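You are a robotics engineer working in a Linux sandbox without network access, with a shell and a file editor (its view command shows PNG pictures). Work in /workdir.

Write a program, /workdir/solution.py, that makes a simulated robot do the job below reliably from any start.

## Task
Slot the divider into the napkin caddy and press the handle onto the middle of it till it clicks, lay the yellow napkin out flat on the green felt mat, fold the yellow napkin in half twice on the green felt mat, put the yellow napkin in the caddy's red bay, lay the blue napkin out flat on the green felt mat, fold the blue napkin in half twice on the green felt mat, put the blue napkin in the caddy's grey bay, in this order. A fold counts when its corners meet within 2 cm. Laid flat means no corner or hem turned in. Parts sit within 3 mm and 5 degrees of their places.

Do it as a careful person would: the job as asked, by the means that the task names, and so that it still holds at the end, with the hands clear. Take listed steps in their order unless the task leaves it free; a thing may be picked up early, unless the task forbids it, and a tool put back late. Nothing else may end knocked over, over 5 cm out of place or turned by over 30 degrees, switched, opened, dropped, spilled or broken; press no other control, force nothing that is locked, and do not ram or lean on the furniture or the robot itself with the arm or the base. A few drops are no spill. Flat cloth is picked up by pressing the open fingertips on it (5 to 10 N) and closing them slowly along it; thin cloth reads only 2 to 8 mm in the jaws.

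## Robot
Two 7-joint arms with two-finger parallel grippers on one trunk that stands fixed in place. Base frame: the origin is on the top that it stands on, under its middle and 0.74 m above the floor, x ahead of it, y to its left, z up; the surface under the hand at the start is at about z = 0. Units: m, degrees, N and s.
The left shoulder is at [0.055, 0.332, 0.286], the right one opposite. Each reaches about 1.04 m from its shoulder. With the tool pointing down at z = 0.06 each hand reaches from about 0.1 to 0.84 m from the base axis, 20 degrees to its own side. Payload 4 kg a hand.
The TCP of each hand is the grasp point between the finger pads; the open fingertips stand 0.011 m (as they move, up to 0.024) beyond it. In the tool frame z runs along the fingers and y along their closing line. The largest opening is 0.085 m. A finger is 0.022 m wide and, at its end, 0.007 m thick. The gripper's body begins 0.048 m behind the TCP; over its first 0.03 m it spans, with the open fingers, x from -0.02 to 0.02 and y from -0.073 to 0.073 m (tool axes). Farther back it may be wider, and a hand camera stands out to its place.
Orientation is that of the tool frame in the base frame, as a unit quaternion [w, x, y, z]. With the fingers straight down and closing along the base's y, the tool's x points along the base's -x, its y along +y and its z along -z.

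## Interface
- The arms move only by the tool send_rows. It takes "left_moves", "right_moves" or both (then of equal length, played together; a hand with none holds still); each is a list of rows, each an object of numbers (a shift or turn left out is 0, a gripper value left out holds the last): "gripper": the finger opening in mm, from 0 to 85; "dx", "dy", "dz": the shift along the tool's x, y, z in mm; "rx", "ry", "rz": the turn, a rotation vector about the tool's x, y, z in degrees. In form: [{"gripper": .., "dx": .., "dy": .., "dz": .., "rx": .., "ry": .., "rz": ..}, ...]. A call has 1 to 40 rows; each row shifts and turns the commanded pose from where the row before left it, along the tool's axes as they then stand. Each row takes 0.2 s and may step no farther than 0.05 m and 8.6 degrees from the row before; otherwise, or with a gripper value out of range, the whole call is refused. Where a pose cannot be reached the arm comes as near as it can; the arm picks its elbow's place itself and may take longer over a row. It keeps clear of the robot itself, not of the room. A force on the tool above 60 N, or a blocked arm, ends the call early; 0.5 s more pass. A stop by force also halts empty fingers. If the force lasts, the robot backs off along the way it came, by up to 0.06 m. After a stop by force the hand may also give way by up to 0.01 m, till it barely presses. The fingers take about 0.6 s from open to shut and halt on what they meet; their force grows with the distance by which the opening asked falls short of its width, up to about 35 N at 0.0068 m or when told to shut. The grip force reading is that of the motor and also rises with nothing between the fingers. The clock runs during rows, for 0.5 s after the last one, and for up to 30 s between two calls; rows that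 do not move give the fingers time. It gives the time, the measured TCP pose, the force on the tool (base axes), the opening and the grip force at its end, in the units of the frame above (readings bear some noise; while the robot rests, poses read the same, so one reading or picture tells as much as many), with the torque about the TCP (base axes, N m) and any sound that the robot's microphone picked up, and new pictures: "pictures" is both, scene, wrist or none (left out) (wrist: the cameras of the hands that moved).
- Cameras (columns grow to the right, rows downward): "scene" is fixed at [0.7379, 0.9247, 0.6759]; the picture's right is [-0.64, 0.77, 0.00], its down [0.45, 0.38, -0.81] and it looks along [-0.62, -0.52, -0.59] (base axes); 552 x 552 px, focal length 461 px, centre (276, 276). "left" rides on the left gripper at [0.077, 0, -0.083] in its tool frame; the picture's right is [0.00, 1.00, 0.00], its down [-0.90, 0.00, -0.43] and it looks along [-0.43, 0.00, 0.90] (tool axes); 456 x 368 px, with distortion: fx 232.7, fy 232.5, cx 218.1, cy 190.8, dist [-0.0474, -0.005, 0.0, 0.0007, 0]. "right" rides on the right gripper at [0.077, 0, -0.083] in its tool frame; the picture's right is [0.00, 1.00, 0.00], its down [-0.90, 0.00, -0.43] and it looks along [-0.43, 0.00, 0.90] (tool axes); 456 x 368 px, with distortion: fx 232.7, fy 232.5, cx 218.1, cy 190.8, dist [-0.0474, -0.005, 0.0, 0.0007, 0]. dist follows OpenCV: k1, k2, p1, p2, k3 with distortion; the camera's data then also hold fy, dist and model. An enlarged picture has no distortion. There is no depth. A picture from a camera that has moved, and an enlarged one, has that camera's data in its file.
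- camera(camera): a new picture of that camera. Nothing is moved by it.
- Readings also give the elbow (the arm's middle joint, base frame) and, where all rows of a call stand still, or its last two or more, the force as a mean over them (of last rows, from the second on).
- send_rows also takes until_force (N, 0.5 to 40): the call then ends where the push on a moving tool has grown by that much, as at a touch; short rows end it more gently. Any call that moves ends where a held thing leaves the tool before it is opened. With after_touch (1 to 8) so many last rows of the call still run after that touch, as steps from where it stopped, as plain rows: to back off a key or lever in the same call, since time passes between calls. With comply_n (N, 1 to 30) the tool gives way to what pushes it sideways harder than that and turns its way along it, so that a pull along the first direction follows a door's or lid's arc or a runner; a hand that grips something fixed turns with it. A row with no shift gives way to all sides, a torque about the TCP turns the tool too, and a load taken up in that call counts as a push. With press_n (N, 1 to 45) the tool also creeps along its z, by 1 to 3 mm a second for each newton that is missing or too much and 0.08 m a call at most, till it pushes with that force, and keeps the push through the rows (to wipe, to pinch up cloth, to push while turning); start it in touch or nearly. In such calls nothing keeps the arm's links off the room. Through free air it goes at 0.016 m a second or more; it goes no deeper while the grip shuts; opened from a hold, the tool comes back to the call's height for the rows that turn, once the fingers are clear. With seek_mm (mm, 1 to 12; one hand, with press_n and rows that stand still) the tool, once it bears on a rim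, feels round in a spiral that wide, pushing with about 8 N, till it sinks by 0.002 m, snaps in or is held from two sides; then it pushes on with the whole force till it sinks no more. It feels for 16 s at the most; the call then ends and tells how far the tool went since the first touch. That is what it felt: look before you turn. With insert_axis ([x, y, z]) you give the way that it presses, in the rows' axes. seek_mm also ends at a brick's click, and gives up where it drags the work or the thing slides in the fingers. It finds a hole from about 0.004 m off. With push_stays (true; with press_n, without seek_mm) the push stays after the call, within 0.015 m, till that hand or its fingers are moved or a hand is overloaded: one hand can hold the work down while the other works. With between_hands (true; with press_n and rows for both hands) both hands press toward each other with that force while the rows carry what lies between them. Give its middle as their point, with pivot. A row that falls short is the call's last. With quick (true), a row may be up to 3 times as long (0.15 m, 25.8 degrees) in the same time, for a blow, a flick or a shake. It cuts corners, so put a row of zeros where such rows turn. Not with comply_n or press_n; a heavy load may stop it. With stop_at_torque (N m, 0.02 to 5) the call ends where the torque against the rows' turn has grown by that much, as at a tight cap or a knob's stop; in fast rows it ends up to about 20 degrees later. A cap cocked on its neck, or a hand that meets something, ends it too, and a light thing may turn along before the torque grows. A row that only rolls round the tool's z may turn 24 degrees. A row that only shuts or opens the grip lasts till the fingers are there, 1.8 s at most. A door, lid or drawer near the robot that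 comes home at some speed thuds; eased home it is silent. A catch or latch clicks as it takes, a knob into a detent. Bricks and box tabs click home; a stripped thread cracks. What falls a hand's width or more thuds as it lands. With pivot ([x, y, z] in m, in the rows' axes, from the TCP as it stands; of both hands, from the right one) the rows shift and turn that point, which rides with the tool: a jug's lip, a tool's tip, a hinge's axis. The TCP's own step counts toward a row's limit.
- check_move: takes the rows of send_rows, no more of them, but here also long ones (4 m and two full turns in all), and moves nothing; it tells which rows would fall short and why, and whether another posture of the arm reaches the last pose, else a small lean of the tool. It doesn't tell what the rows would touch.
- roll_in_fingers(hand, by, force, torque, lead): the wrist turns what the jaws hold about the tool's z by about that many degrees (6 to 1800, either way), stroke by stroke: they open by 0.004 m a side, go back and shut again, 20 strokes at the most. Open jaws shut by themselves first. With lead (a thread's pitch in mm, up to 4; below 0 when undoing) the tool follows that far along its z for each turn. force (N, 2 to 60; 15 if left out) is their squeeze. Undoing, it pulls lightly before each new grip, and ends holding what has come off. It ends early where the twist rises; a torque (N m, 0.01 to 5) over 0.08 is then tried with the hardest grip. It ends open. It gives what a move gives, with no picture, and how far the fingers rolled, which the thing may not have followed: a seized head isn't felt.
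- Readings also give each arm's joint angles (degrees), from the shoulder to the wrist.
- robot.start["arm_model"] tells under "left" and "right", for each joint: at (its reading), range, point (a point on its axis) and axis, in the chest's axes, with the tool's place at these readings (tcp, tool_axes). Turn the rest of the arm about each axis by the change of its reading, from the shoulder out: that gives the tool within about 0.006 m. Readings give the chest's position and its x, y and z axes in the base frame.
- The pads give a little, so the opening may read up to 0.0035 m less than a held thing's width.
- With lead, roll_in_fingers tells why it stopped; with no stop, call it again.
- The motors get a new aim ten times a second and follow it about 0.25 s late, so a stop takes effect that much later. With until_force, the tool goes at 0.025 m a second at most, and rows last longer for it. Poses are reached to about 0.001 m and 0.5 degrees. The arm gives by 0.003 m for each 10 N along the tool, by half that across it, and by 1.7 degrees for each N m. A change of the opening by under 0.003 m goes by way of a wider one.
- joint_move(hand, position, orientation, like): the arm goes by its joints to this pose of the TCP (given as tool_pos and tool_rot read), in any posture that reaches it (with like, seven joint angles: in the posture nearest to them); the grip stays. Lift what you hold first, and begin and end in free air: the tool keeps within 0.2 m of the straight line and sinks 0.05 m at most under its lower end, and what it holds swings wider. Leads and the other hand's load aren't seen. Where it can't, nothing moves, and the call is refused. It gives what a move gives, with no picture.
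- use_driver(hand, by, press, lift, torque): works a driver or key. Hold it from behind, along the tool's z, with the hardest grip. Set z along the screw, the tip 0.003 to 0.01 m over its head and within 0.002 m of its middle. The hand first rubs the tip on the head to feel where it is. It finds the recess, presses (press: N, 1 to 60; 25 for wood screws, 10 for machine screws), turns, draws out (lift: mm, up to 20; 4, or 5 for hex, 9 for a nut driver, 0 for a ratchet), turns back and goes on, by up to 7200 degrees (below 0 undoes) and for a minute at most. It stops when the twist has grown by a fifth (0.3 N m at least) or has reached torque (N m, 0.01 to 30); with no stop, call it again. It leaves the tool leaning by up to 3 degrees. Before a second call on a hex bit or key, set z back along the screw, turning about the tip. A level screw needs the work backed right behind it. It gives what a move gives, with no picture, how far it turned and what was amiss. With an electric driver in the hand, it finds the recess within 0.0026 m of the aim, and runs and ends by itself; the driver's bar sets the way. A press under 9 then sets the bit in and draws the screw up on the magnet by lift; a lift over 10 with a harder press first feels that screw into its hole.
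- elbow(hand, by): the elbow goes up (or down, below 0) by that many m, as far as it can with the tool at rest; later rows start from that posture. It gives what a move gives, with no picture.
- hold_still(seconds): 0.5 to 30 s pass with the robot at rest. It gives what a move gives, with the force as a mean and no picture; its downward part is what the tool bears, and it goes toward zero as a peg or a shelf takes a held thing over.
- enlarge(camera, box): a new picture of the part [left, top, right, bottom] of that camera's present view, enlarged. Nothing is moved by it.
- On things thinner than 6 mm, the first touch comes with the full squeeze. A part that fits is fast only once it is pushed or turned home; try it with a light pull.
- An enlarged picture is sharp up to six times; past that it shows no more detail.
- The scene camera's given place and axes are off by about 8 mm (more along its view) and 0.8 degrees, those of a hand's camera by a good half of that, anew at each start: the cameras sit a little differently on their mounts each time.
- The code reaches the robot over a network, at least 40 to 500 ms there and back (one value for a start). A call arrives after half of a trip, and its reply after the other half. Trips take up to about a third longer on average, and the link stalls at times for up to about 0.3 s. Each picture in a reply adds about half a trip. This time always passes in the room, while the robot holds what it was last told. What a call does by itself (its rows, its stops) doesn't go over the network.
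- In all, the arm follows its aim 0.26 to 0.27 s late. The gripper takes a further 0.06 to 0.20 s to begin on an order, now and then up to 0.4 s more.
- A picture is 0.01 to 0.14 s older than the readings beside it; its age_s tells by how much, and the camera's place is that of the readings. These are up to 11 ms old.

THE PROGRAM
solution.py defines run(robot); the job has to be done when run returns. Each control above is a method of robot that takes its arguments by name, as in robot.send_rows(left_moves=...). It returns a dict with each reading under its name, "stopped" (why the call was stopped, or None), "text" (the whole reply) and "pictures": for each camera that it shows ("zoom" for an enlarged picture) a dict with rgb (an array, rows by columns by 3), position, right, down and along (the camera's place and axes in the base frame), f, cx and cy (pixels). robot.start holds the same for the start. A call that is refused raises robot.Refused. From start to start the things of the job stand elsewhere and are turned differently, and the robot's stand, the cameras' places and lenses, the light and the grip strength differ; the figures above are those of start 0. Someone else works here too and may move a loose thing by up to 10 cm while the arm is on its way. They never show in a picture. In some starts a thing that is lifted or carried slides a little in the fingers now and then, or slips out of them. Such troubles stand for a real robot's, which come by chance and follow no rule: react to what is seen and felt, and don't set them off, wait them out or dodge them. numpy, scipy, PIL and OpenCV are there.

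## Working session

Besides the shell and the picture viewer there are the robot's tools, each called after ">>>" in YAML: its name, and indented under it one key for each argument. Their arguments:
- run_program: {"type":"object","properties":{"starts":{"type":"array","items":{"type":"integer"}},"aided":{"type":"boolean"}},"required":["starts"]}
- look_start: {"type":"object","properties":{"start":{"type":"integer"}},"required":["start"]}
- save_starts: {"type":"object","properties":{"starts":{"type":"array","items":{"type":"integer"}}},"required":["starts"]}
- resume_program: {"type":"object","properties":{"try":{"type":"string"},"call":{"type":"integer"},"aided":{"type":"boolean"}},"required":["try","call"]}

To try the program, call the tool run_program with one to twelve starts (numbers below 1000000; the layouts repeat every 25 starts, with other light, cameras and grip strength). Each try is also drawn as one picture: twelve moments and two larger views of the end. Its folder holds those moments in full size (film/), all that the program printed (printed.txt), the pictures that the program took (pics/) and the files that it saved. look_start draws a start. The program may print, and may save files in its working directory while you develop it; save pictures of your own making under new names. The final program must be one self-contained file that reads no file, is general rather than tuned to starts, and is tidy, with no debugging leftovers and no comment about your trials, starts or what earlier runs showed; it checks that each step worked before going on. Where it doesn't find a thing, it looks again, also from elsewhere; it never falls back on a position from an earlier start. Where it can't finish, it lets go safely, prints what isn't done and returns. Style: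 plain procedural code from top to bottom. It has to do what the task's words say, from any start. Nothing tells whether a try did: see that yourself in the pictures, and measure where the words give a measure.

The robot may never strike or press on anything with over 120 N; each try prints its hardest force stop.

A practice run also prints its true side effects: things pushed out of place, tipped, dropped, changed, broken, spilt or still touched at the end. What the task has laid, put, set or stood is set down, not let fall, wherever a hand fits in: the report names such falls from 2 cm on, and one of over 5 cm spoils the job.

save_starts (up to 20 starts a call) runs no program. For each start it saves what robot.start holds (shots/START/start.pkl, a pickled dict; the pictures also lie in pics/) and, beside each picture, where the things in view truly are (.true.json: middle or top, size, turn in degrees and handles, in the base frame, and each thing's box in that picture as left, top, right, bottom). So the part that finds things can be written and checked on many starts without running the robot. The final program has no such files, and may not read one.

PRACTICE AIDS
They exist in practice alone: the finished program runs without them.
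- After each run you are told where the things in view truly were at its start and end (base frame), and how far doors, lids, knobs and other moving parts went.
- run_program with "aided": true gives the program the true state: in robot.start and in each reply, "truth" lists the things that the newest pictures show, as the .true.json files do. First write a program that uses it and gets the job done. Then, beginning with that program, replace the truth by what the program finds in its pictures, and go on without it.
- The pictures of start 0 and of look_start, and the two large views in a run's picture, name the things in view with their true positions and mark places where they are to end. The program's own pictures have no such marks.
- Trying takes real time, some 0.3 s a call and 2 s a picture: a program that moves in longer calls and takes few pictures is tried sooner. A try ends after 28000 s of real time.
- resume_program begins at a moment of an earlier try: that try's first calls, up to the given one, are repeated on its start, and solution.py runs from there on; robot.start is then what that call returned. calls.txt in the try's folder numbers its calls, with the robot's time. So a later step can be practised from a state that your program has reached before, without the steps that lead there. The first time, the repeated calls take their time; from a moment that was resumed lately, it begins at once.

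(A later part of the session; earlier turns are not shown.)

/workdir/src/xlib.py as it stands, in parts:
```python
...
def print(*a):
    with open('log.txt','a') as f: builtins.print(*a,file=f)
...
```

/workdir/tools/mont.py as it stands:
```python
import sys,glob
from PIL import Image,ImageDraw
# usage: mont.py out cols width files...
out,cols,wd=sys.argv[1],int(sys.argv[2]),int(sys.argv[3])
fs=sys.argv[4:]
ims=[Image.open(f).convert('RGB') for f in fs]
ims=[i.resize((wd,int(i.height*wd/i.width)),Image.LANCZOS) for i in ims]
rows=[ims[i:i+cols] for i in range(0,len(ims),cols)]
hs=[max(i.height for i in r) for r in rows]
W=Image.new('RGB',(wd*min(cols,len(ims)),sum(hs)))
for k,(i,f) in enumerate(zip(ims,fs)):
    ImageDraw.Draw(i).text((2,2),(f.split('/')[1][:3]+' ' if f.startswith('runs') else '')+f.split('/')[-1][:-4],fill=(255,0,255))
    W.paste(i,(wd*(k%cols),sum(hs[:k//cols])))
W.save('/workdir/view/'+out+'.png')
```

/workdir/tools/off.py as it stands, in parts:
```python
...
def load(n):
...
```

View /workdir/view/a.png

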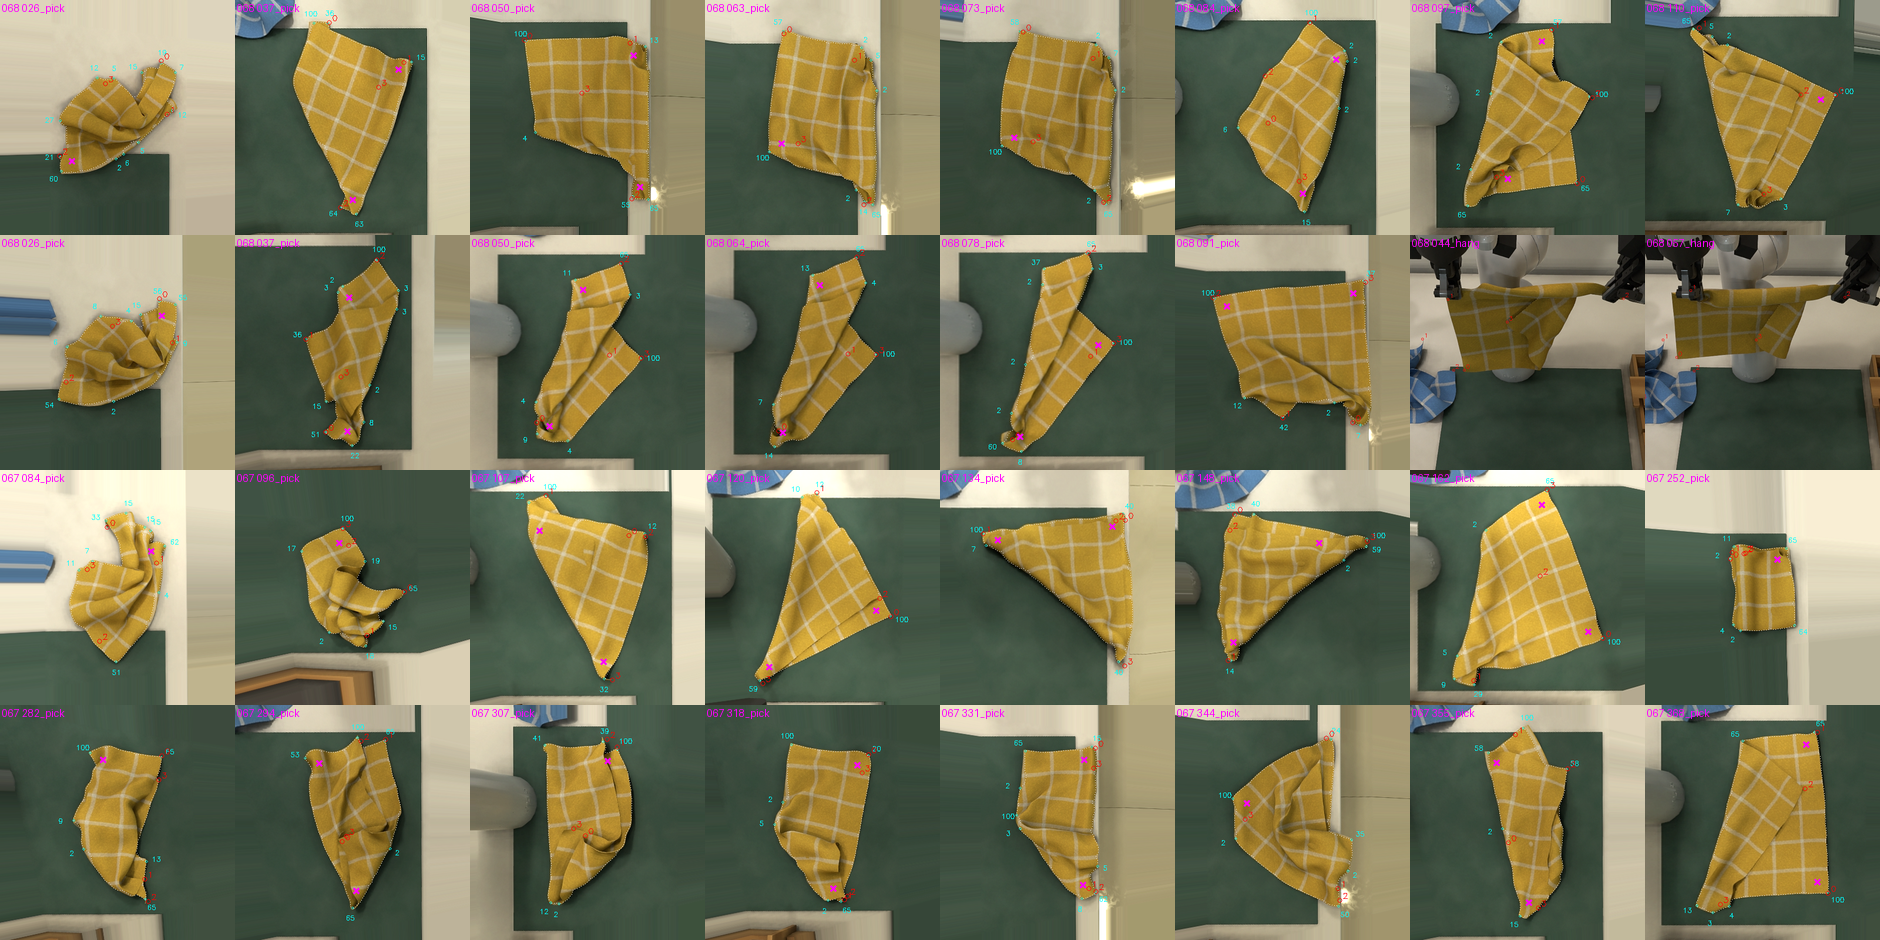

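```bash
cd /workdir && cat > tools/f1.py <<'E'
import sys,re,glob,pickle,numpy as np
for r in sorted(glob.glob('/workdir/runs/%s*'%sys.argv[1])):
    t=open(r+'/log.txt').read()
    looks={int(m.group(1)):(m.group(2),np.array(eval(m.group(3)))*1000) for m in re.finditer(r'\[(\d+) \d+s\] TRUTH  (\w+ napkin) (\[\[.*?\]\])',t)}
    ms=list(re.finditer(r'NOTE F(\d)@(\d+)',t));flats=[int(f.split('/')[-1].split('_')[0]) for f in glob.glob(r+'/d/*_flat.png')]
    for m,m2 in zip(ms,ms[1:]+[None]):
        n=int(m.group(2))
        if m.group(1)!='1' or not [f for f in flats if f<n]: continue
        name,c=looks[n];c0=np.array(pickle.load(open(glob.glob(r+'/v/%03d_*'%max(f for f in flats if f<n))[0],'rb'))['truth'][name]['own_corners'])
        o=np.argsort(-c0[:,1]);L,R=(sorted(p,key=lambda k:c0[k,0]) for p in (o[:2],o[2:]))
        s='%s:%s %s F1 top-bot edge %3d,%3d far %3d,%3d'%(r[-3:],n,name[0],*(c[L[0]]-c[L[1]])[:2],*(c[R[0]]-c[R[1]])[:2])
        if m2 and m2.group(1)=='2':
            c=looks[int(m2.group(2))][1];c=c[[L[0],L[1],R[1],R[0]]];s+=' F2 %s'%(' '.join('%3d,%3d'%tuple(p[:2]-c[2:,:2].mean(0)) for p in c))+' max %d'%max(np.linalg.norm(a-b) for a in c for b in c)
        print(s)
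E
python3 tools/f1.py 068; grep -E "first_fold|second_fold" runs/068_start507/calls.log | cut -c1-170
```

```text
503:95 y F1 top-bot edge   5, 13 far  -2,  1 F2  19,  3  26, -7  29,-11 -29, 11 max 62
507:107 y F1 top-bot edge   0,  8 far   8, -1 F2 -21,  2 -18, -6   5, -1  -5,  1 max 26
512:150 y F1 top-bot edge  -3,  4 far  -3,  1 F2 -22,-15 -19,-17  10,-13 -10, 13 max 33
514:124 y F1 top-bot edge   1, 10 far   6,  3 F2  -5,-13  -4,-29   5, -1  -5,  1 max 31
520:84 y F1 top-bot edge   3,  3 far   9,  1 F2 -12,  0 -13, -4   9, -1  -9,  1 max 23
523:108 y F1 top-bot edge   8, 13 far   2,  1 F2   4,-50 -11,-55   5, -1  -5,  1 max 56
98 240.3 first_fold>pinch>touch_down [3] {'press_n': 6} L 262.9,497.2,25.5 w50.4 F0.3,1.4,0.6 j31/2 R 266.3,255.4,25.0 w50.5 F-0.2,-1.8,5.4 j59/-12  
99 241.5 first_fold>pinch>touch_down [3] {'press_n': 6} L 263.0,497.3,25.2 w50.4 F-0.8,-1.5,5.6 j31/2 R 266.4,255.5,24.9 w50.5 F-0.9,-3.0,6.7 j59/-12  
100 249.3 first_fold>pinch [5] {'press_n': 6} L 263.1,497.1,28.4 w1.8 F0.4,0.4,5.4 j30/2 R 267.8,257.1,28.4 w2.4 F0.9,1.2,5.6 j59/-12  
101 255.3 first_fold>move [27]  L 484.3,411.5,147.1 w1.8 F-0.2,-0.1,0.1 j28/-12 R 248.7,399.5,144.3 w2.4 F0.4,-0.4,0.8 j55/-3  
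102 259.6 first_fold>move [19]  L 485.4,236.6,36.8 w1.8 F-0.3,-0.6,-0.5 j39/-8 R 249.4,233.6,36.4 w2.4 F-0.2,-0.4,0.2 j56/2  
103 260.8 first_fold>let_go>set_grip [2]  L 485.4,236.6,36.7 w27.8 F-0.2,0.0,-0.4 j39/-8 R 249.3,233.6,36.4 w28.5 F0.1,-0.2,-0.6 j56/2  
104 262.8 first_fold>let_go>move [7]  L 485.2,212.0,94.3 w27.8 F-1.2,-0.8,-0.7 j33/-10 R 250.8,210.7,93.4 w28.5 F0.5,-0.4,1.0 j49/3  
109 271.7 second_fold>lift_from_edge>travel [17]  L 506.2,286.7,84.8 w80.2 F0.8,-0.9,0.4 j66/-29 R 351.2,-100.6,244.3 w80.3 F-0.2,0.6,0.8 j12/-8  
110 275.2 second_fold>lift_from_edge>move [15]  L 464.8,287.8,-1.0 w80.2 F-0.3,0.4,-0.1 j77/-27  
112 277.5 second_fold>lift_from_edge>move [8]  L 466.2,287.4,42.7 w80.2 F-1.0,-0.1,-0.2 j73/-28  
114 280.4 second_fold>lift_from_edge>move [11]  L 497.5,287.7,23.9 w2.1 F-1.0,0.1,6.2 j74/-27  
115 285.4 second_fold>lift_from_edge>move [22]  L 481.3,287.7,291.5 w2.1 F0.1,0.0,-0.5 j21/-39  
117 290.3 second_fold>move [21]  L 291.0,287.0,155.6 w2.1 F-1.0,-0.4,-0.3 j27/-39  
119 294.4 second_fold>move [17]  L 416.6,286.9,31.7 w2.1 F1.1,-0.7,-0.2 j65/-28  
120 296.0 second_fold>move [5]  L 407.6,286.9,38.8 w24.1 F0.3,-0.7,1.6 j64/-28  
121 298.4 second_fold>move [9]  L 459.2,287.0,84.8 w24.1 F0.0,0.5,0.5 j64/-28  
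```

```bash
cd /workdir && grep -hE "lift_from_edge>move \[(11|12|10)\]" runs/068*/calls.log | cut -c1-120; grep -h "front" runs/068*/log.txt | sed 's/.*front//' | xargs; sed -n 1,140p src/20_vision.py
```

```text
102 269.6 second_fold>lift_from_edge>move [11]  L 498.0,339.3,21.4 w2.2 F-1.3,0.3,2.7 j76/-33  
126 321.7 stow>lift_from_edge>move [11]  L 497.1,328.6,22.4 w2.4 F1.3,-0.6,1.3 j75/-34  
114 280.4 second_fold>lift_from_edge>move [11]  L 497.5,287.7,23.9 w2.1 F-1.0,0.1,6.2 j74/-27  
138 329.3 stow>lift_from_edge>move [11]  L 496.8,284.5,22.4 w2.5 F-1.1,0.0,6.6 j72/15  
157 427.6 second_fold>lift_from_edge>move [11]  L 447.2,333.7,22.4 w4.1 F-1.1,0.3,3.0 j65/10  
181 485.0 stow>lift_from_edge>move [11]  L 447.0,333.4,20.0 w1.5 F1.2,0.2,0.6 j66/19  
131 348.6 second_fold>lift_from_edge>move [11]  L 498.6,286.0,22.2 w3.2 F-0.5,-1.2,4.9 j75/-30  
155 398.2 stow>lift_from_edge>move [11]  L 498.7,277.6,22.1 w4.0 F-1.5,0.3,4.8 j72/13  
92 257.1 second_fold>lift_from_edge>move [11]  L 496.4,287.1,23.5 w1.9 F0.0,0.5,5.2 j72/-10  
117 311.7 stow>lift_from_edge>move [11]  L 496.5,286.4,22.5 w1.5 F-0.8,-1.0,1.6 j73/29  
115 297.2 second_fold>lift_from_edge>move [11]  L 448.7,333.7,21.7 w3.1 F-0.4,-0.8,0.9 j65/5  
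140 348.9 stow>lift_from_edge>move [11]  L 446.2,330.9,21.8 w4.3 F-0.8,0.3,4.0 j65/13  
0.222 0.222 0.2219 0.222 0.222 0.223 0.221 0.221
# ---------------------------------------------------------------- seeing

# Colours as ranges of log(red / green) and log(blue / green).
COLOURS = {
    "yellow": ((0.05, 0.45), (-2.5, -0.68)), "blue": ((-0.75, -0.1), (0.1, 0.7)),
    "felt": ((-0.45, -0.11), (-0.36, -0.06)), "table": ((-0.07, 0.18), (-0.3, -0.02)), "teal": ((-2, -0.55), (-0.25, 0.08)),
    "red": ((0.58, 1.3), (-0.4, 0.1)), "wood": ((0.18, 0.6), (-1.2, -0.38)), "brown": ((0.15, 0.53), (-0.42, -0.1))}
FELT = np.array([46.0, 59.0, 47.5])


def balanced(rgb, camera):
    return np.clip(np.round(rgb * STATE["gain"][camera]), 0, 255).astype(np.uint8)


def view_of(picture, camera):
    """A picture with its camera's data; for a hand's camera also the pixels that the fingers leave free."""
    view = {"camera": camera, "rgb": balanced(picture["rgb"], camera), "given_pos": np.array(picture["position"]),
            "given_axes": np.array([picture["right"], picture["down"], picture["along"]]),
            "f": np.array([picture["f"], picture.get("fy", picture["f"])]),
            "centre": np.array([picture["cx"], picture["cy"]]) - 0.5, "dist": np.array(picture.get("dist", [0.0] * 5))}
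    view["pos"], view["axes"] = mounted(view, STATE["mount"][camera])
    view["free"] = np.ones(view["rgb"].shape[:2], np.uint8)
    if camera in HANDS:
        rot = view["given_axes"].T @ CAMERA_AXES
        view["tool"] = view["given_pos"] - rot @ CAMERA_AT, rot
        jaw = opening(camera) / 2
        end = TCP_TO_TIP + 0.002 - 0.013 * (jaw / 0.0425) ** 2
        boxes = [(0.013, (jaw - 0.002, jaw + 0.016), (-0.03, end)), (0.021, (jaw - 0.002, jaw + 0.036), (-0.04, end - 0.036)),
                 (0.021, (0, 0.075), (-0.07, -0.045))]
        for side in (1, -1):
            for half, ys, zs in boxes:
                box = np.array([[x, side * y, z] for x in (-half, half) for y in ys for z in zs])
                outline = project(dict(view, dist=np.zeros(5)), view["tool"][0] + box @ rot.T)
                cv2.fillConvexPoly(view["free"], cv2.convexHull(outline.round().astype(np.int32)), 0)
    return view


def mounted(view, error):
    """A camera's place and axes, corrected by its mounting error (shift and turn in its own axes)."""
    axes = view["given_axes"]
    return view["given_pos"] + error[:3] @ axes, Rotation.from_rotvec(error[3:]).as_matrix() @ axes


def project(view, points):
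    local = (np.asarray(points) - view["pos"]) @ view["axes"].T
    xy = np.clip(local[..., :2] / np.maximum(local[..., 2:], 1e-3), -1.8, 1.8)
    k1, k2, p1, p2, _ = view["dist"]
    x, y, r2 = xy[..., 0], xy[..., 1], np.minimum((xy ** 2).sum(-1), 3)
    radial = 1 + k1 * r2 + k2 * r2 ** 2
    bent = np.stack([x * radial + 2 * p1 * x * y + p2 * (r2 + 2 * x * x), y * radial + p1 * (r2 + 2 * y * y) + 2 * p2 * x * y], -1)
    return bent * view["f"] + view["centre"]


def rays(view, pixels):
    xy = ((np.reshape(pixels, (-1, 1, 2)) - view["centre"]) / view["f"]).astype(float)
    xy = cv2.undistortPoints(xy, np.eye(3), view["dist"])[:, 0]
    return np.c_[xy, np.ones(len(xy))] @ view["axes"]


def on_level(view, pixels, z):
    d = rays(view, pixels)
    return view["pos"] + d * ((z - view["pos"][2]) / d[:, 2])[:, None]


def sample(view, points):
    """The colours at a two-dimensional array of points in the room, and which of them are in sight."""
    pixels = project(view, points).astype(np.float32)
    rgb = cv2.remap(view["rgb"].astype(np.float32), pixels, None, cv2.INTER_LINEAR, borderMode=cv2.BORDER_REPLICATE)
    return rgb, cv2.remap(view["free"], pixels, None, cv2.INTER_NEAREST) > 0


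def level_grid(middle, half, z, cell):
    ticks = np.arange(-half, half, cell)
    return np.stack(np.broadcast_arrays(middle[0] + ticks[None], middle[1] + ticks[:, None], z), -1)


def chroma(rgb):
    log = np.log(np.asarray(rgb, np.float32) + 4)
    return log[..., 0] - log[..., 1], log[..., 2] - log[..., 1]


def coloured(rgb, name):
    (red, blue), (reds, blues) = chroma(rgb), COLOURS[name]
    return (red > reds[0]) & (red < reds[1]) & (blue > blues[0]) & (blue < blues[1]) & (np.max(rgb, -1) > 16)


def disc(radius):
    return cv2.getStructuringElement(cv2.MORPH_ELLIPSE, (2 * radius + 1, 2 * radius + 1))


def opened(mask, radius):
    return cv2.morphologyEx(mask.astype(np.uint8), cv2.MORPH_OPEN, disc(radius)) > 0


def closed(mask, radius):
    return cv2.morphologyEx(mask.astype(np.uint8), cv2.MORPH_CLOSE, disc(radius)) > 0


def largest(mask):
    labels, count = ndimage.label(mask)
    return labels == 1 + np.argmax(np.bincount(labels.ravel())[1:]) if count else mask


def snapshot(camera):
    view = view_of(STATE["robot"].camera(camera=camera)["pictures"][camera], camera)
    dev_view(view)  # DEV
    return view


def close_up(camera, points):
    """An enlarged picture of the part of a camera's view that holds these points."""
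    lens = STATE["lens"][camera]
    if camera in HANDS:
        pos, rot = measured(camera)
        lens = dict(lens, given_pos=pos + rot @ CAMERA_AT, given_axes=CAMERA_AXES @ rot.T)
    lens["pos"], lens["axes"] = mounted(lens, STATE["mount"][camera])
    size = np.array(lens["rgb"].shape[1::-1])
    pixels = project(lens, np.reshape(points, (-1, 3)))
    low = np.clip(pixels.min(0), 0, size - 40)
    high = np.clip(pixels.max(0), low + 40, size)
    box = [int(v) for v in (*low, *high)]
    view = view_of(STATE["robot"].enlarge(camera=camera, box=box)["pictures"]["zoom"], camera)
    dev_view(view)  # DEV
    return view


def square_round(middle, half, z):
    return np.array([[middle[0] + a * half, middle[1] + b * half, z] for a in (-1, 1) for b in (-1, 1)])


def viewpoint(hand, target, height, yaw=None, other=None):
    """A stance from which the hand's camera looks down on a point from about this height, past its fingers."""
    stances, costs = [], []
    for heading_ in range(-180, 180, 15):
        for slant, side in [(0, 0)] + [(s, a) for s in (8, 16, 26, 38) for a in range(0, 360, 45)]:
            s = stance((0, 0), 0, heading_, 11 * toward(heading_) + slant * toward(side))
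            stances.append(s)
            costs.append(slant / 12 + (0 if yaw is None else abs(wrap(heading_ - yaw)) / 20))
    stances = np.array(stances)
    pos, rot = pose_of(stances)
```

```bash
cd /workdir && echo "runs with divider: $(grep -l turn_upright runs/*/calls.log | wc -l), with handle: $(grep -l 'press_handle>pick_up' runs/*/calls.log | wc -l)"; grep -H "left the tool" runs/0[4-6]*/calls.log | awk '{print $1,$2,$3}' | sed 's/runs.//;s/.calls.log//' | column -c 200; sed -n 140,250p src/20_vision.py
```

```text
runs with divider: 36, with handle: 33
    pos, rot = pose_of(stances)
    sight = rot @ [-np.sin(np.radians(11)), 0, np.cos(np.radians(11))]
    stances[:, :3] = np.r_[target[:2], 0] - height * sight - (pos + rot @ CAMERA_AT)
    return easiest(hand, stances, np.where(stances[:, 2] > 0.09, costs, np.inf), other)


def find_shape(view, layers, near, half, period=360, cell=0.003):
    """The place and turn at which a pattern of colours fits the picture best, as a pose, and its score.

    Each layer is (colour, height, rectangles). A rectangle is (x, y, half length, half width, weight)
    and covers those before it.
    """
    size = max(np.hypot(abs(x) + a, abs(y) + b) for _, _, rectangles in layers for x, y, a, b, _ in rectangles)
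    masks = []
    for colour, z, _ in layers:
        rgb, seen = sample(view, level_grid(near, half + size, z, cell))
        masks.append((coloured(cv2.GaussianBlur(rgb, (0, 0), 0.6), colour) & seen).astype(np.float32))
    best = None, -np.inf
    for angle in range(0, period, 3):
        local = level_grid((0, 0), size, 0, cell) @ turn("z", angle)
        total, most = 0, 0
        for mask, (_, _, rectangles) in zip(masks, layers):
            pattern = np.zeros(local.shape[:2], np.float32)
            for x, y, a, b, weight in rectangles:
                pattern[(np.abs(local[..., 0] - x) < a) & (np.abs(local[..., 1] - y) < b)] = weight
            total, most = total + cv2.matchTemplate(mask, pattern, cv2.TM_CCORR), most + pattern[pattern > 0].sum()
        _, score, _, at = cv2.minMaxLoc(total / most)
        if score > best[1]:
            best = (np.r_[np.asarray(near[:2]) - half + np.array(at) * cell, 0], turn("z", angle)), score
    return best


def find_edge(view, start, end, outward, is_edge, reach):
    """Pixels on a colour step near the line from start to end, and how many were looked for.

    is_edge(inner, outer) tells from the colours on both sides whether a step is the wanted one.
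    """
    count = int(np.clip(np.linalg.norm(end - start) / 0.004, 10, 40))
    points = np.linspace(start, end, count)
    pixels = project(view, points)
    along = project(view, points + 0.001 * unit(end - start)) - pixels
    across = along[:, ::-1] * [1, -1] / np.maximum(np.linalg.norm(along, axis=1), 1e-9)[:, None]
    across *= np.sign(((project(view, points + 0.001 * outward) - pixels) * across).sum(1))[:, None]
    span = min(reach * view["f"][0] / np.linalg.norm(points[count // 2] - view["pos"]), 120) + 5
    ticks = np.arange(-span, span, 0.25)
    grid = (pixels[:, None] + ticks[None, :, None] * across[:, None]).astype(np.float32)
    rgb = cv2.remap(cv2.GaussianBlur(view["rgb"].astype(np.float32), (0, 0), 0.7), grid, None, cv2.INTER_LINEAR)
    free = ndimage.minimum_filter1d(cv2.remap(view["free"], grid, None, cv2.INTER_NEAREST), 29, axis=1)[:, 12:-12]
    slope = np.linalg.norm(rgb[:, 14:-10] - rgb[:, 10:-14], axis=2)
    peak = (slope >= ndimage.maximum_filter1d(slope, 13, axis=1)) & is_edge(rgb[:, :-24], rgb[:, 24:]) & (free > 0)
    found = []
    for i in range(count):
        k = int(np.argmax(slope[i] * peak[i]))
        if peak[i, k] and 4 <= k < slope.shape[1] - 4:
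            weights = np.maximum(slope[i, k - 4:k + 5] - 0.6 * slope[i, k], 0)
            found.append(pixels[i] + across[i] * (weights @ ticks[k + 8:k + 17]) / max(weights.sum(), 1e-9))
    return np.reshape(found, (-1, 2)), count


def box_outline(half, eye, is_edge):
    """The edges (start, end, outward, is_edge) that outline a box as seen from a point, all in the box's axes."""
    edges, axes = [], np.eye(3)
    for i, j, k in ((0, 1, 2), (1, 2, 0), (2, 0, 1)):
        for a, b in ((1, 1), (1, -1), (-1, 1), (-1, -1)):
            if (a * eye[i] > half[i]) != (b * eye[j] > half[j]) and half[k] > 0.008:
                outward, along = a * axes[i] + b * axes[j], axes[k] * (half[k] - 0.004)
                edges.append((outward * half - along, outward * half + along, outward, is_edge))
    return edges


def fit_things(views, things, reaches, calibrate=False):
    """Adjust the poses of things till their edges agree with the pictures; with calibrate, the cameras' mounts too.

    A thing is (edges_of, pose, freedom): edges_of(eye) lists its edges in its own axes, and freedom tells how far
    it may shift and turn in them. Gives each thing's pose with the share of its edges that was found in place.
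    """
    cameras = list(STATE["mount"]) if calibrate else []
    spread = np.array([np.r_[free[:3], np.radians(free[3:])] for _, _, free in things]
                      + [[0.008] * 3 + [0.014] * 3 if c == "scene" else [0.004] * 3 + [0.008] * 3 for c in cameras])

    def poses_of(x):
        change = np.zeros(spread.shape)
        change[spread > 0] = x * spread[spread > 0]
        STATE["mount"].update(zip(cameras, change[len(things):]))
        for view in views:
            view["pos"], view["axes"] = mounted(view, STATE["mount"][view["camera"]])
        return [joined(pose, (c[:3], Rotation.from_rotvec(c[3:]).as_matrix())) for (_, pose, _), c in zip(things, change)]

    def misses(poses):
        for index, view, line, sights, _ in seen:
            start, end = poses[index][0] + line @ poses[index][1].T - view["pos"]
            yield sights @ view["axes"] @ unit(np.cross(start, end)) * min(view["f"][0], 700)

    x = np.array([np.zeros(6)] * len(things) + [STATE["mount"][c] for c in cameras])[spread > 0] / spread[spread > 0]
    for reach in reaches:
        seen = []
        for index, (middle, axes) in enumerate(poses_of(x)):
            for view in views:
                for start, end, outward, is_edge in things[index][0]((view["pos"] - middle) @ axes):
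                    pixels, count = find_edge(view, middle + axes @ start, middle + axes @ end, axes @ outward, is_edge, reach)
                    sights = rays(view, pixels) @ view["axes"].T if len(pixels) > 2 else np.zeros((0, 3))
                    seen.append((index, view, np.array([start, end]), sights / np.linalg.norm(sights, axis=1)[:, None], count))
        x = least_squares(lambda x: np.concatenate([*misses(poses_of(x)), 0.3 * x]), x, f_scale=0.5, max_nfev=25,
                          loss="soft_l1" if reach == reaches[0] else "cauchy").x
    poses, tally = poses_of(x), np.zeros((len(things), 2))
    for entry, miss in zip(seen, misses(poses)):
        tally[entry[0]] += (np.abs(miss) < 1.2).sum(), entry[4]
    DEV["seen"] = seen, list(misses(poses))  # DEV
    return list(zip(poses, tally[:, 0] / np.maximum(tally[:, 1], 1)))

bash: column: command not found
```

```bash
cd /workdir && grep -H "left the tool" runs/0[3-6]*/calls.log | awk '{print $1,$2,$3}' | sed 's/runs.//;s/.calls.log//'; grep -B2 "left the tool" runs/068_start506/calls.log runs/067_start514/calls.log -h | cut -c1-150; grep -h "heard" runs/067*/calls.log | grep -v -E "click|snap" | cut -c1-60,150-330 | head
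```

```text
034_start114:72 167.8 succeeds>press_handle>travel
035_start203:91 248.9 open_up>spread_by_pair>pinch
035_start203:92 250.6 open_up>spread_by_pair>move
035_start223:66 171.9 clear_hands
040_start307:83 218.6 open_up>spread_by_pair>move
040_start309:58 167.5 open_up>spread_by_pair>move
040_start310:90 278.8 open_up>spread_by_pair>pinch
040_start323:111 290.7 open_up>spread_by_pair>pinch
041_start302:114 290.8 <lambda>>trail>move
041_start310:63 210.2 spread_by_pair>shift>move
041_start323:66 186.1 <lambda>>trail>move
050_start400:195 551.9 <lambda>>spread_by_pair>move
050_start401:183 467.5 <lambda>>trail>move
050_start408:148 346.5 <genexpr>>attempt>clear_hands
050_start408:158 363.0 <genexpr>>attempt>clear_hands
050_start408:217 513.7 <genexpr>>attempt>clear_hands
050_start411:104 239.8 <genexpr>>attempt>clear_hands
050_start413:35 88.5 slot_divider>turn_upright>travel
050_start421:244 611.5 <lambda>>trail>move
065_start408:165 375.8 push>move
067_start503:50 123.8 slot_divider>hover>move
067_start506:238 650.3 push_to_edge>slide>move
067_start510:233 633.2 push_to_edge>slide>move
067_start510:379 1013.6 push_to_edge>slide>move
067_start512:179 476.3 push_to_edge>slide>move
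067_start512:334 906.5 push_to_edge>slide>move
067_start514:35 84.4 slot_divider>turn_upright>travel
067_start514:303 741.1 <lambda>>trail>move
067_start514:431 1034.6 push_to_edge>slide>move
067_start523:191 435.3 push_to_edge>slide>move
067_start523:435 1028.8 push_to_edge>slide>move
068_start503:118 306.5 push_to_edge>slide>move
068_start506:55 169.8 <lambda>>spread_by_pair>move
068_start506:103 313.1 <lambda>>spread_by_pair>move
068_start520:109 295.9 push_to_edge>slide>move
068_start523:132 334.6 push_to_edge>slide>move
53 158.6 spread_by_pair>pinch>touch_down [3] {'press_n': 6} L 299.8,435.6,26.8 w44.5 F-1.0,0.9,8.4 j32/3 R 264.6,217.9,26.0 w44.3 F-0.6,-0.5,6.1 j54/1
54 166.2 <lambda>>spread_by_pair>pinch [5] {'press_n': 6} L 299.6,434.9,28.3 w1.2 F-0.7,-1.4,5.7 j31/3 R 263.6,219.8,28.1 w2.0 F-1.1,1.1,7.1 j54/13  
55 169.8 <lambda>>spread_by_pair>move [16]  L 202.4,464.3,293.7 w0.0 F0.3,0.6,-0.1 j6/23 R 194.8,243.5,296.2 w2.0 F0.0,0.5,1.5 j42/10 stopped in row 1
--
101 303.9 spread_by_pair>pinch>touch_down [3] {'press_n': 6} L 301.7,486.6,28.8 w44.6 F-0.5,1.7,4.7 j33/-3 R 247.3,275.5,26.2 w44.6 F0.2,-1.2,6.0 j60/
102 311.4 <lambda>>spread_by_pair>pinch [5] {'press_n': 6} L 302.0,486.4,31.0 w7.5 F-0.1,0.3,6.1 j33/-4 R 246.5,276.5,28.5 w2.5 F-1.1,0.5,6.5 j59/11  
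103 313.1 <lambda>>spread_by_pair>move [21]  L 303.7,487.1,74.4 w0.0 F1.6,2.2,1.7 j24/0 R 246.9,273.2,60.1 w2.2 F1.0,-0.8,-6.0 j57/10 stopped in row 5
--
33 78.3 slot_divider>pick_up>move [5]  L 154.1,682.1,67.9 w70.0 F0.5,0.2,-0.8 j30/20  
34 80.1 slot_divider>turn_upright>move [5]  L 155.8,680.7,122.0 w70.0 F-0.9,0.6,-0.9 j23/24  
35 84.4 slot_divider>turn_upright>travel [26]  L 327.2,448.9,181.1 w0.0 F-1.0,1.1,-0.3 j22/15 R 288.4,160.6,243.2 w85.1 F0.2,0.1,0.1 j23/10 stopped in
--
301 730.6 <lambda>>trail>pinch [5] {'press_n': 6} L 312.0,360.5,29.3 w1.7 F-0.4,-0.5,5.7 j38/-36  
302 736.0 <lambda>>trail>move [24]  L 326.9,103.2,381.1 w1.2 F0.7,-0.4,0.7 j24/-45  
303 741.1 <lambda>>trail>move [23]  L 314.1,504.5,36.0 w0.1 F1.0,0.2,0.1 j34/-25 stopped in row 23 (left hand): the held thing left the tool; the comm
--
429 1028.3 push_to_edge>slide>touch_down [3] {'press_n': 5} L 240.8,298.6,21.7 w70.6 F0.8,0.3,5.5 j36/-5  
430 1033.2 push_to_edge>slide>move [22] {'press_n': 5} L 370.0,298.6,21.3 w72.0 F-9.1,-0.3,13.8 j43/-4  
431 1034.6 push_to_edge>slide>move [6]  L 370.6,299.5,39.5 w70.1 F1.3,-0.2,2.1 j40/-4 stopped in row 4 (left hand): the held thing left the tool; the 
35 84.4 slot_divider>turn_upright>travel [26]  L 327.2,448.9n row 19 (left hand): the held thing left the tool; the commanded pose is now the measured one {'heard': 'thud'}
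```

```bash
cd /workdir && tail -n 9 runs/034_start114/log.txt | cut -c1-150; grep -E "divider|step1" runs/050_start413/log.txt | cut -c1-120 | head -12; python3 tools/mont.py a 4 420 $(ls runs/067_start517/d/*fitseated0.png | head -1) $(ls runs/067_start503/film/* | tail -n 1) $(ls runs/067_start514/d/*fitdivider0.png | sed -n 3p) $(ls runs/067_start514/d/*pressed.png)
```

```text
[64 154s] exact handle [0.0883 0.0216] [0.33   0.6739 0.017 ] 97.4243
[67 158s] exact handle [0.0898 0.0211] [0.3299 0.6725 0.017 ] 97.6515
[72 168s] ERROR Setback('stopped in row 2 (left hand): the held thing left the tool; the commanded pose is now the measured one') succeeds:1202 > pres
[75 173s] rough handle [0.3317 0.6735 0.    ] 99.0 1.0
[78 176s] exact handle [0.0883 0.0216] [0.3312 0.6738 0.017 ] 98.6556
[81 180s] exact handle [0.0898 0.0212] [0.3315 0.6726 0.017 ] 99.006
[89 197s] refind [0.2397 0.6771 0.02  ] -2.4902 0.6497
[93 206s] TRUTH  caddy handle [0.24, 0.678, 0.077] -93.0 0
[95 210s] MARK handle real 266
[24 62s] rough divider [0.1313 0.6774 0.    ] 87.0 0.7912
[27 66s] fit divider [0.1288 0.6776 0.0435] 89.51 tilt -0.0 0.69
[30 74s] fit divider [0.1301 0.6776 0.0435] -90.64 tilt 0.0 0.45
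[35 88s] ERROR Setback('stopped in row 24 (left hand): the held thing left the tool; the commanded pose is now the measu
[38 98s] rough divider [0.0323 0.8034 0.    ] 162.0 0.6227
[38 98s] rough divider [0.054  0.5757 0.    ] 117.0 0.1872
[40 101s] rough divider [0.0143 0.8754 0.    ] 87.0 0.4257
[40 101s] rough divider [0.351  0.5577 0.    ] 57.0 0.2684
[42 105s] rough divider [0.3173 0.4824 0.    ] 90.0 0.5491
[42 105s] rough divider [0.318  0.4107 0.    ] 87.0 0.9291
[45 108s] fit divider [0.3166 0.4105 0.0065] 86.8 tilt 0.0 0.96
[48 113s] fit divider [0.3167 0.4105 0.0065] -93.24 tilt -0.0 0.93
```

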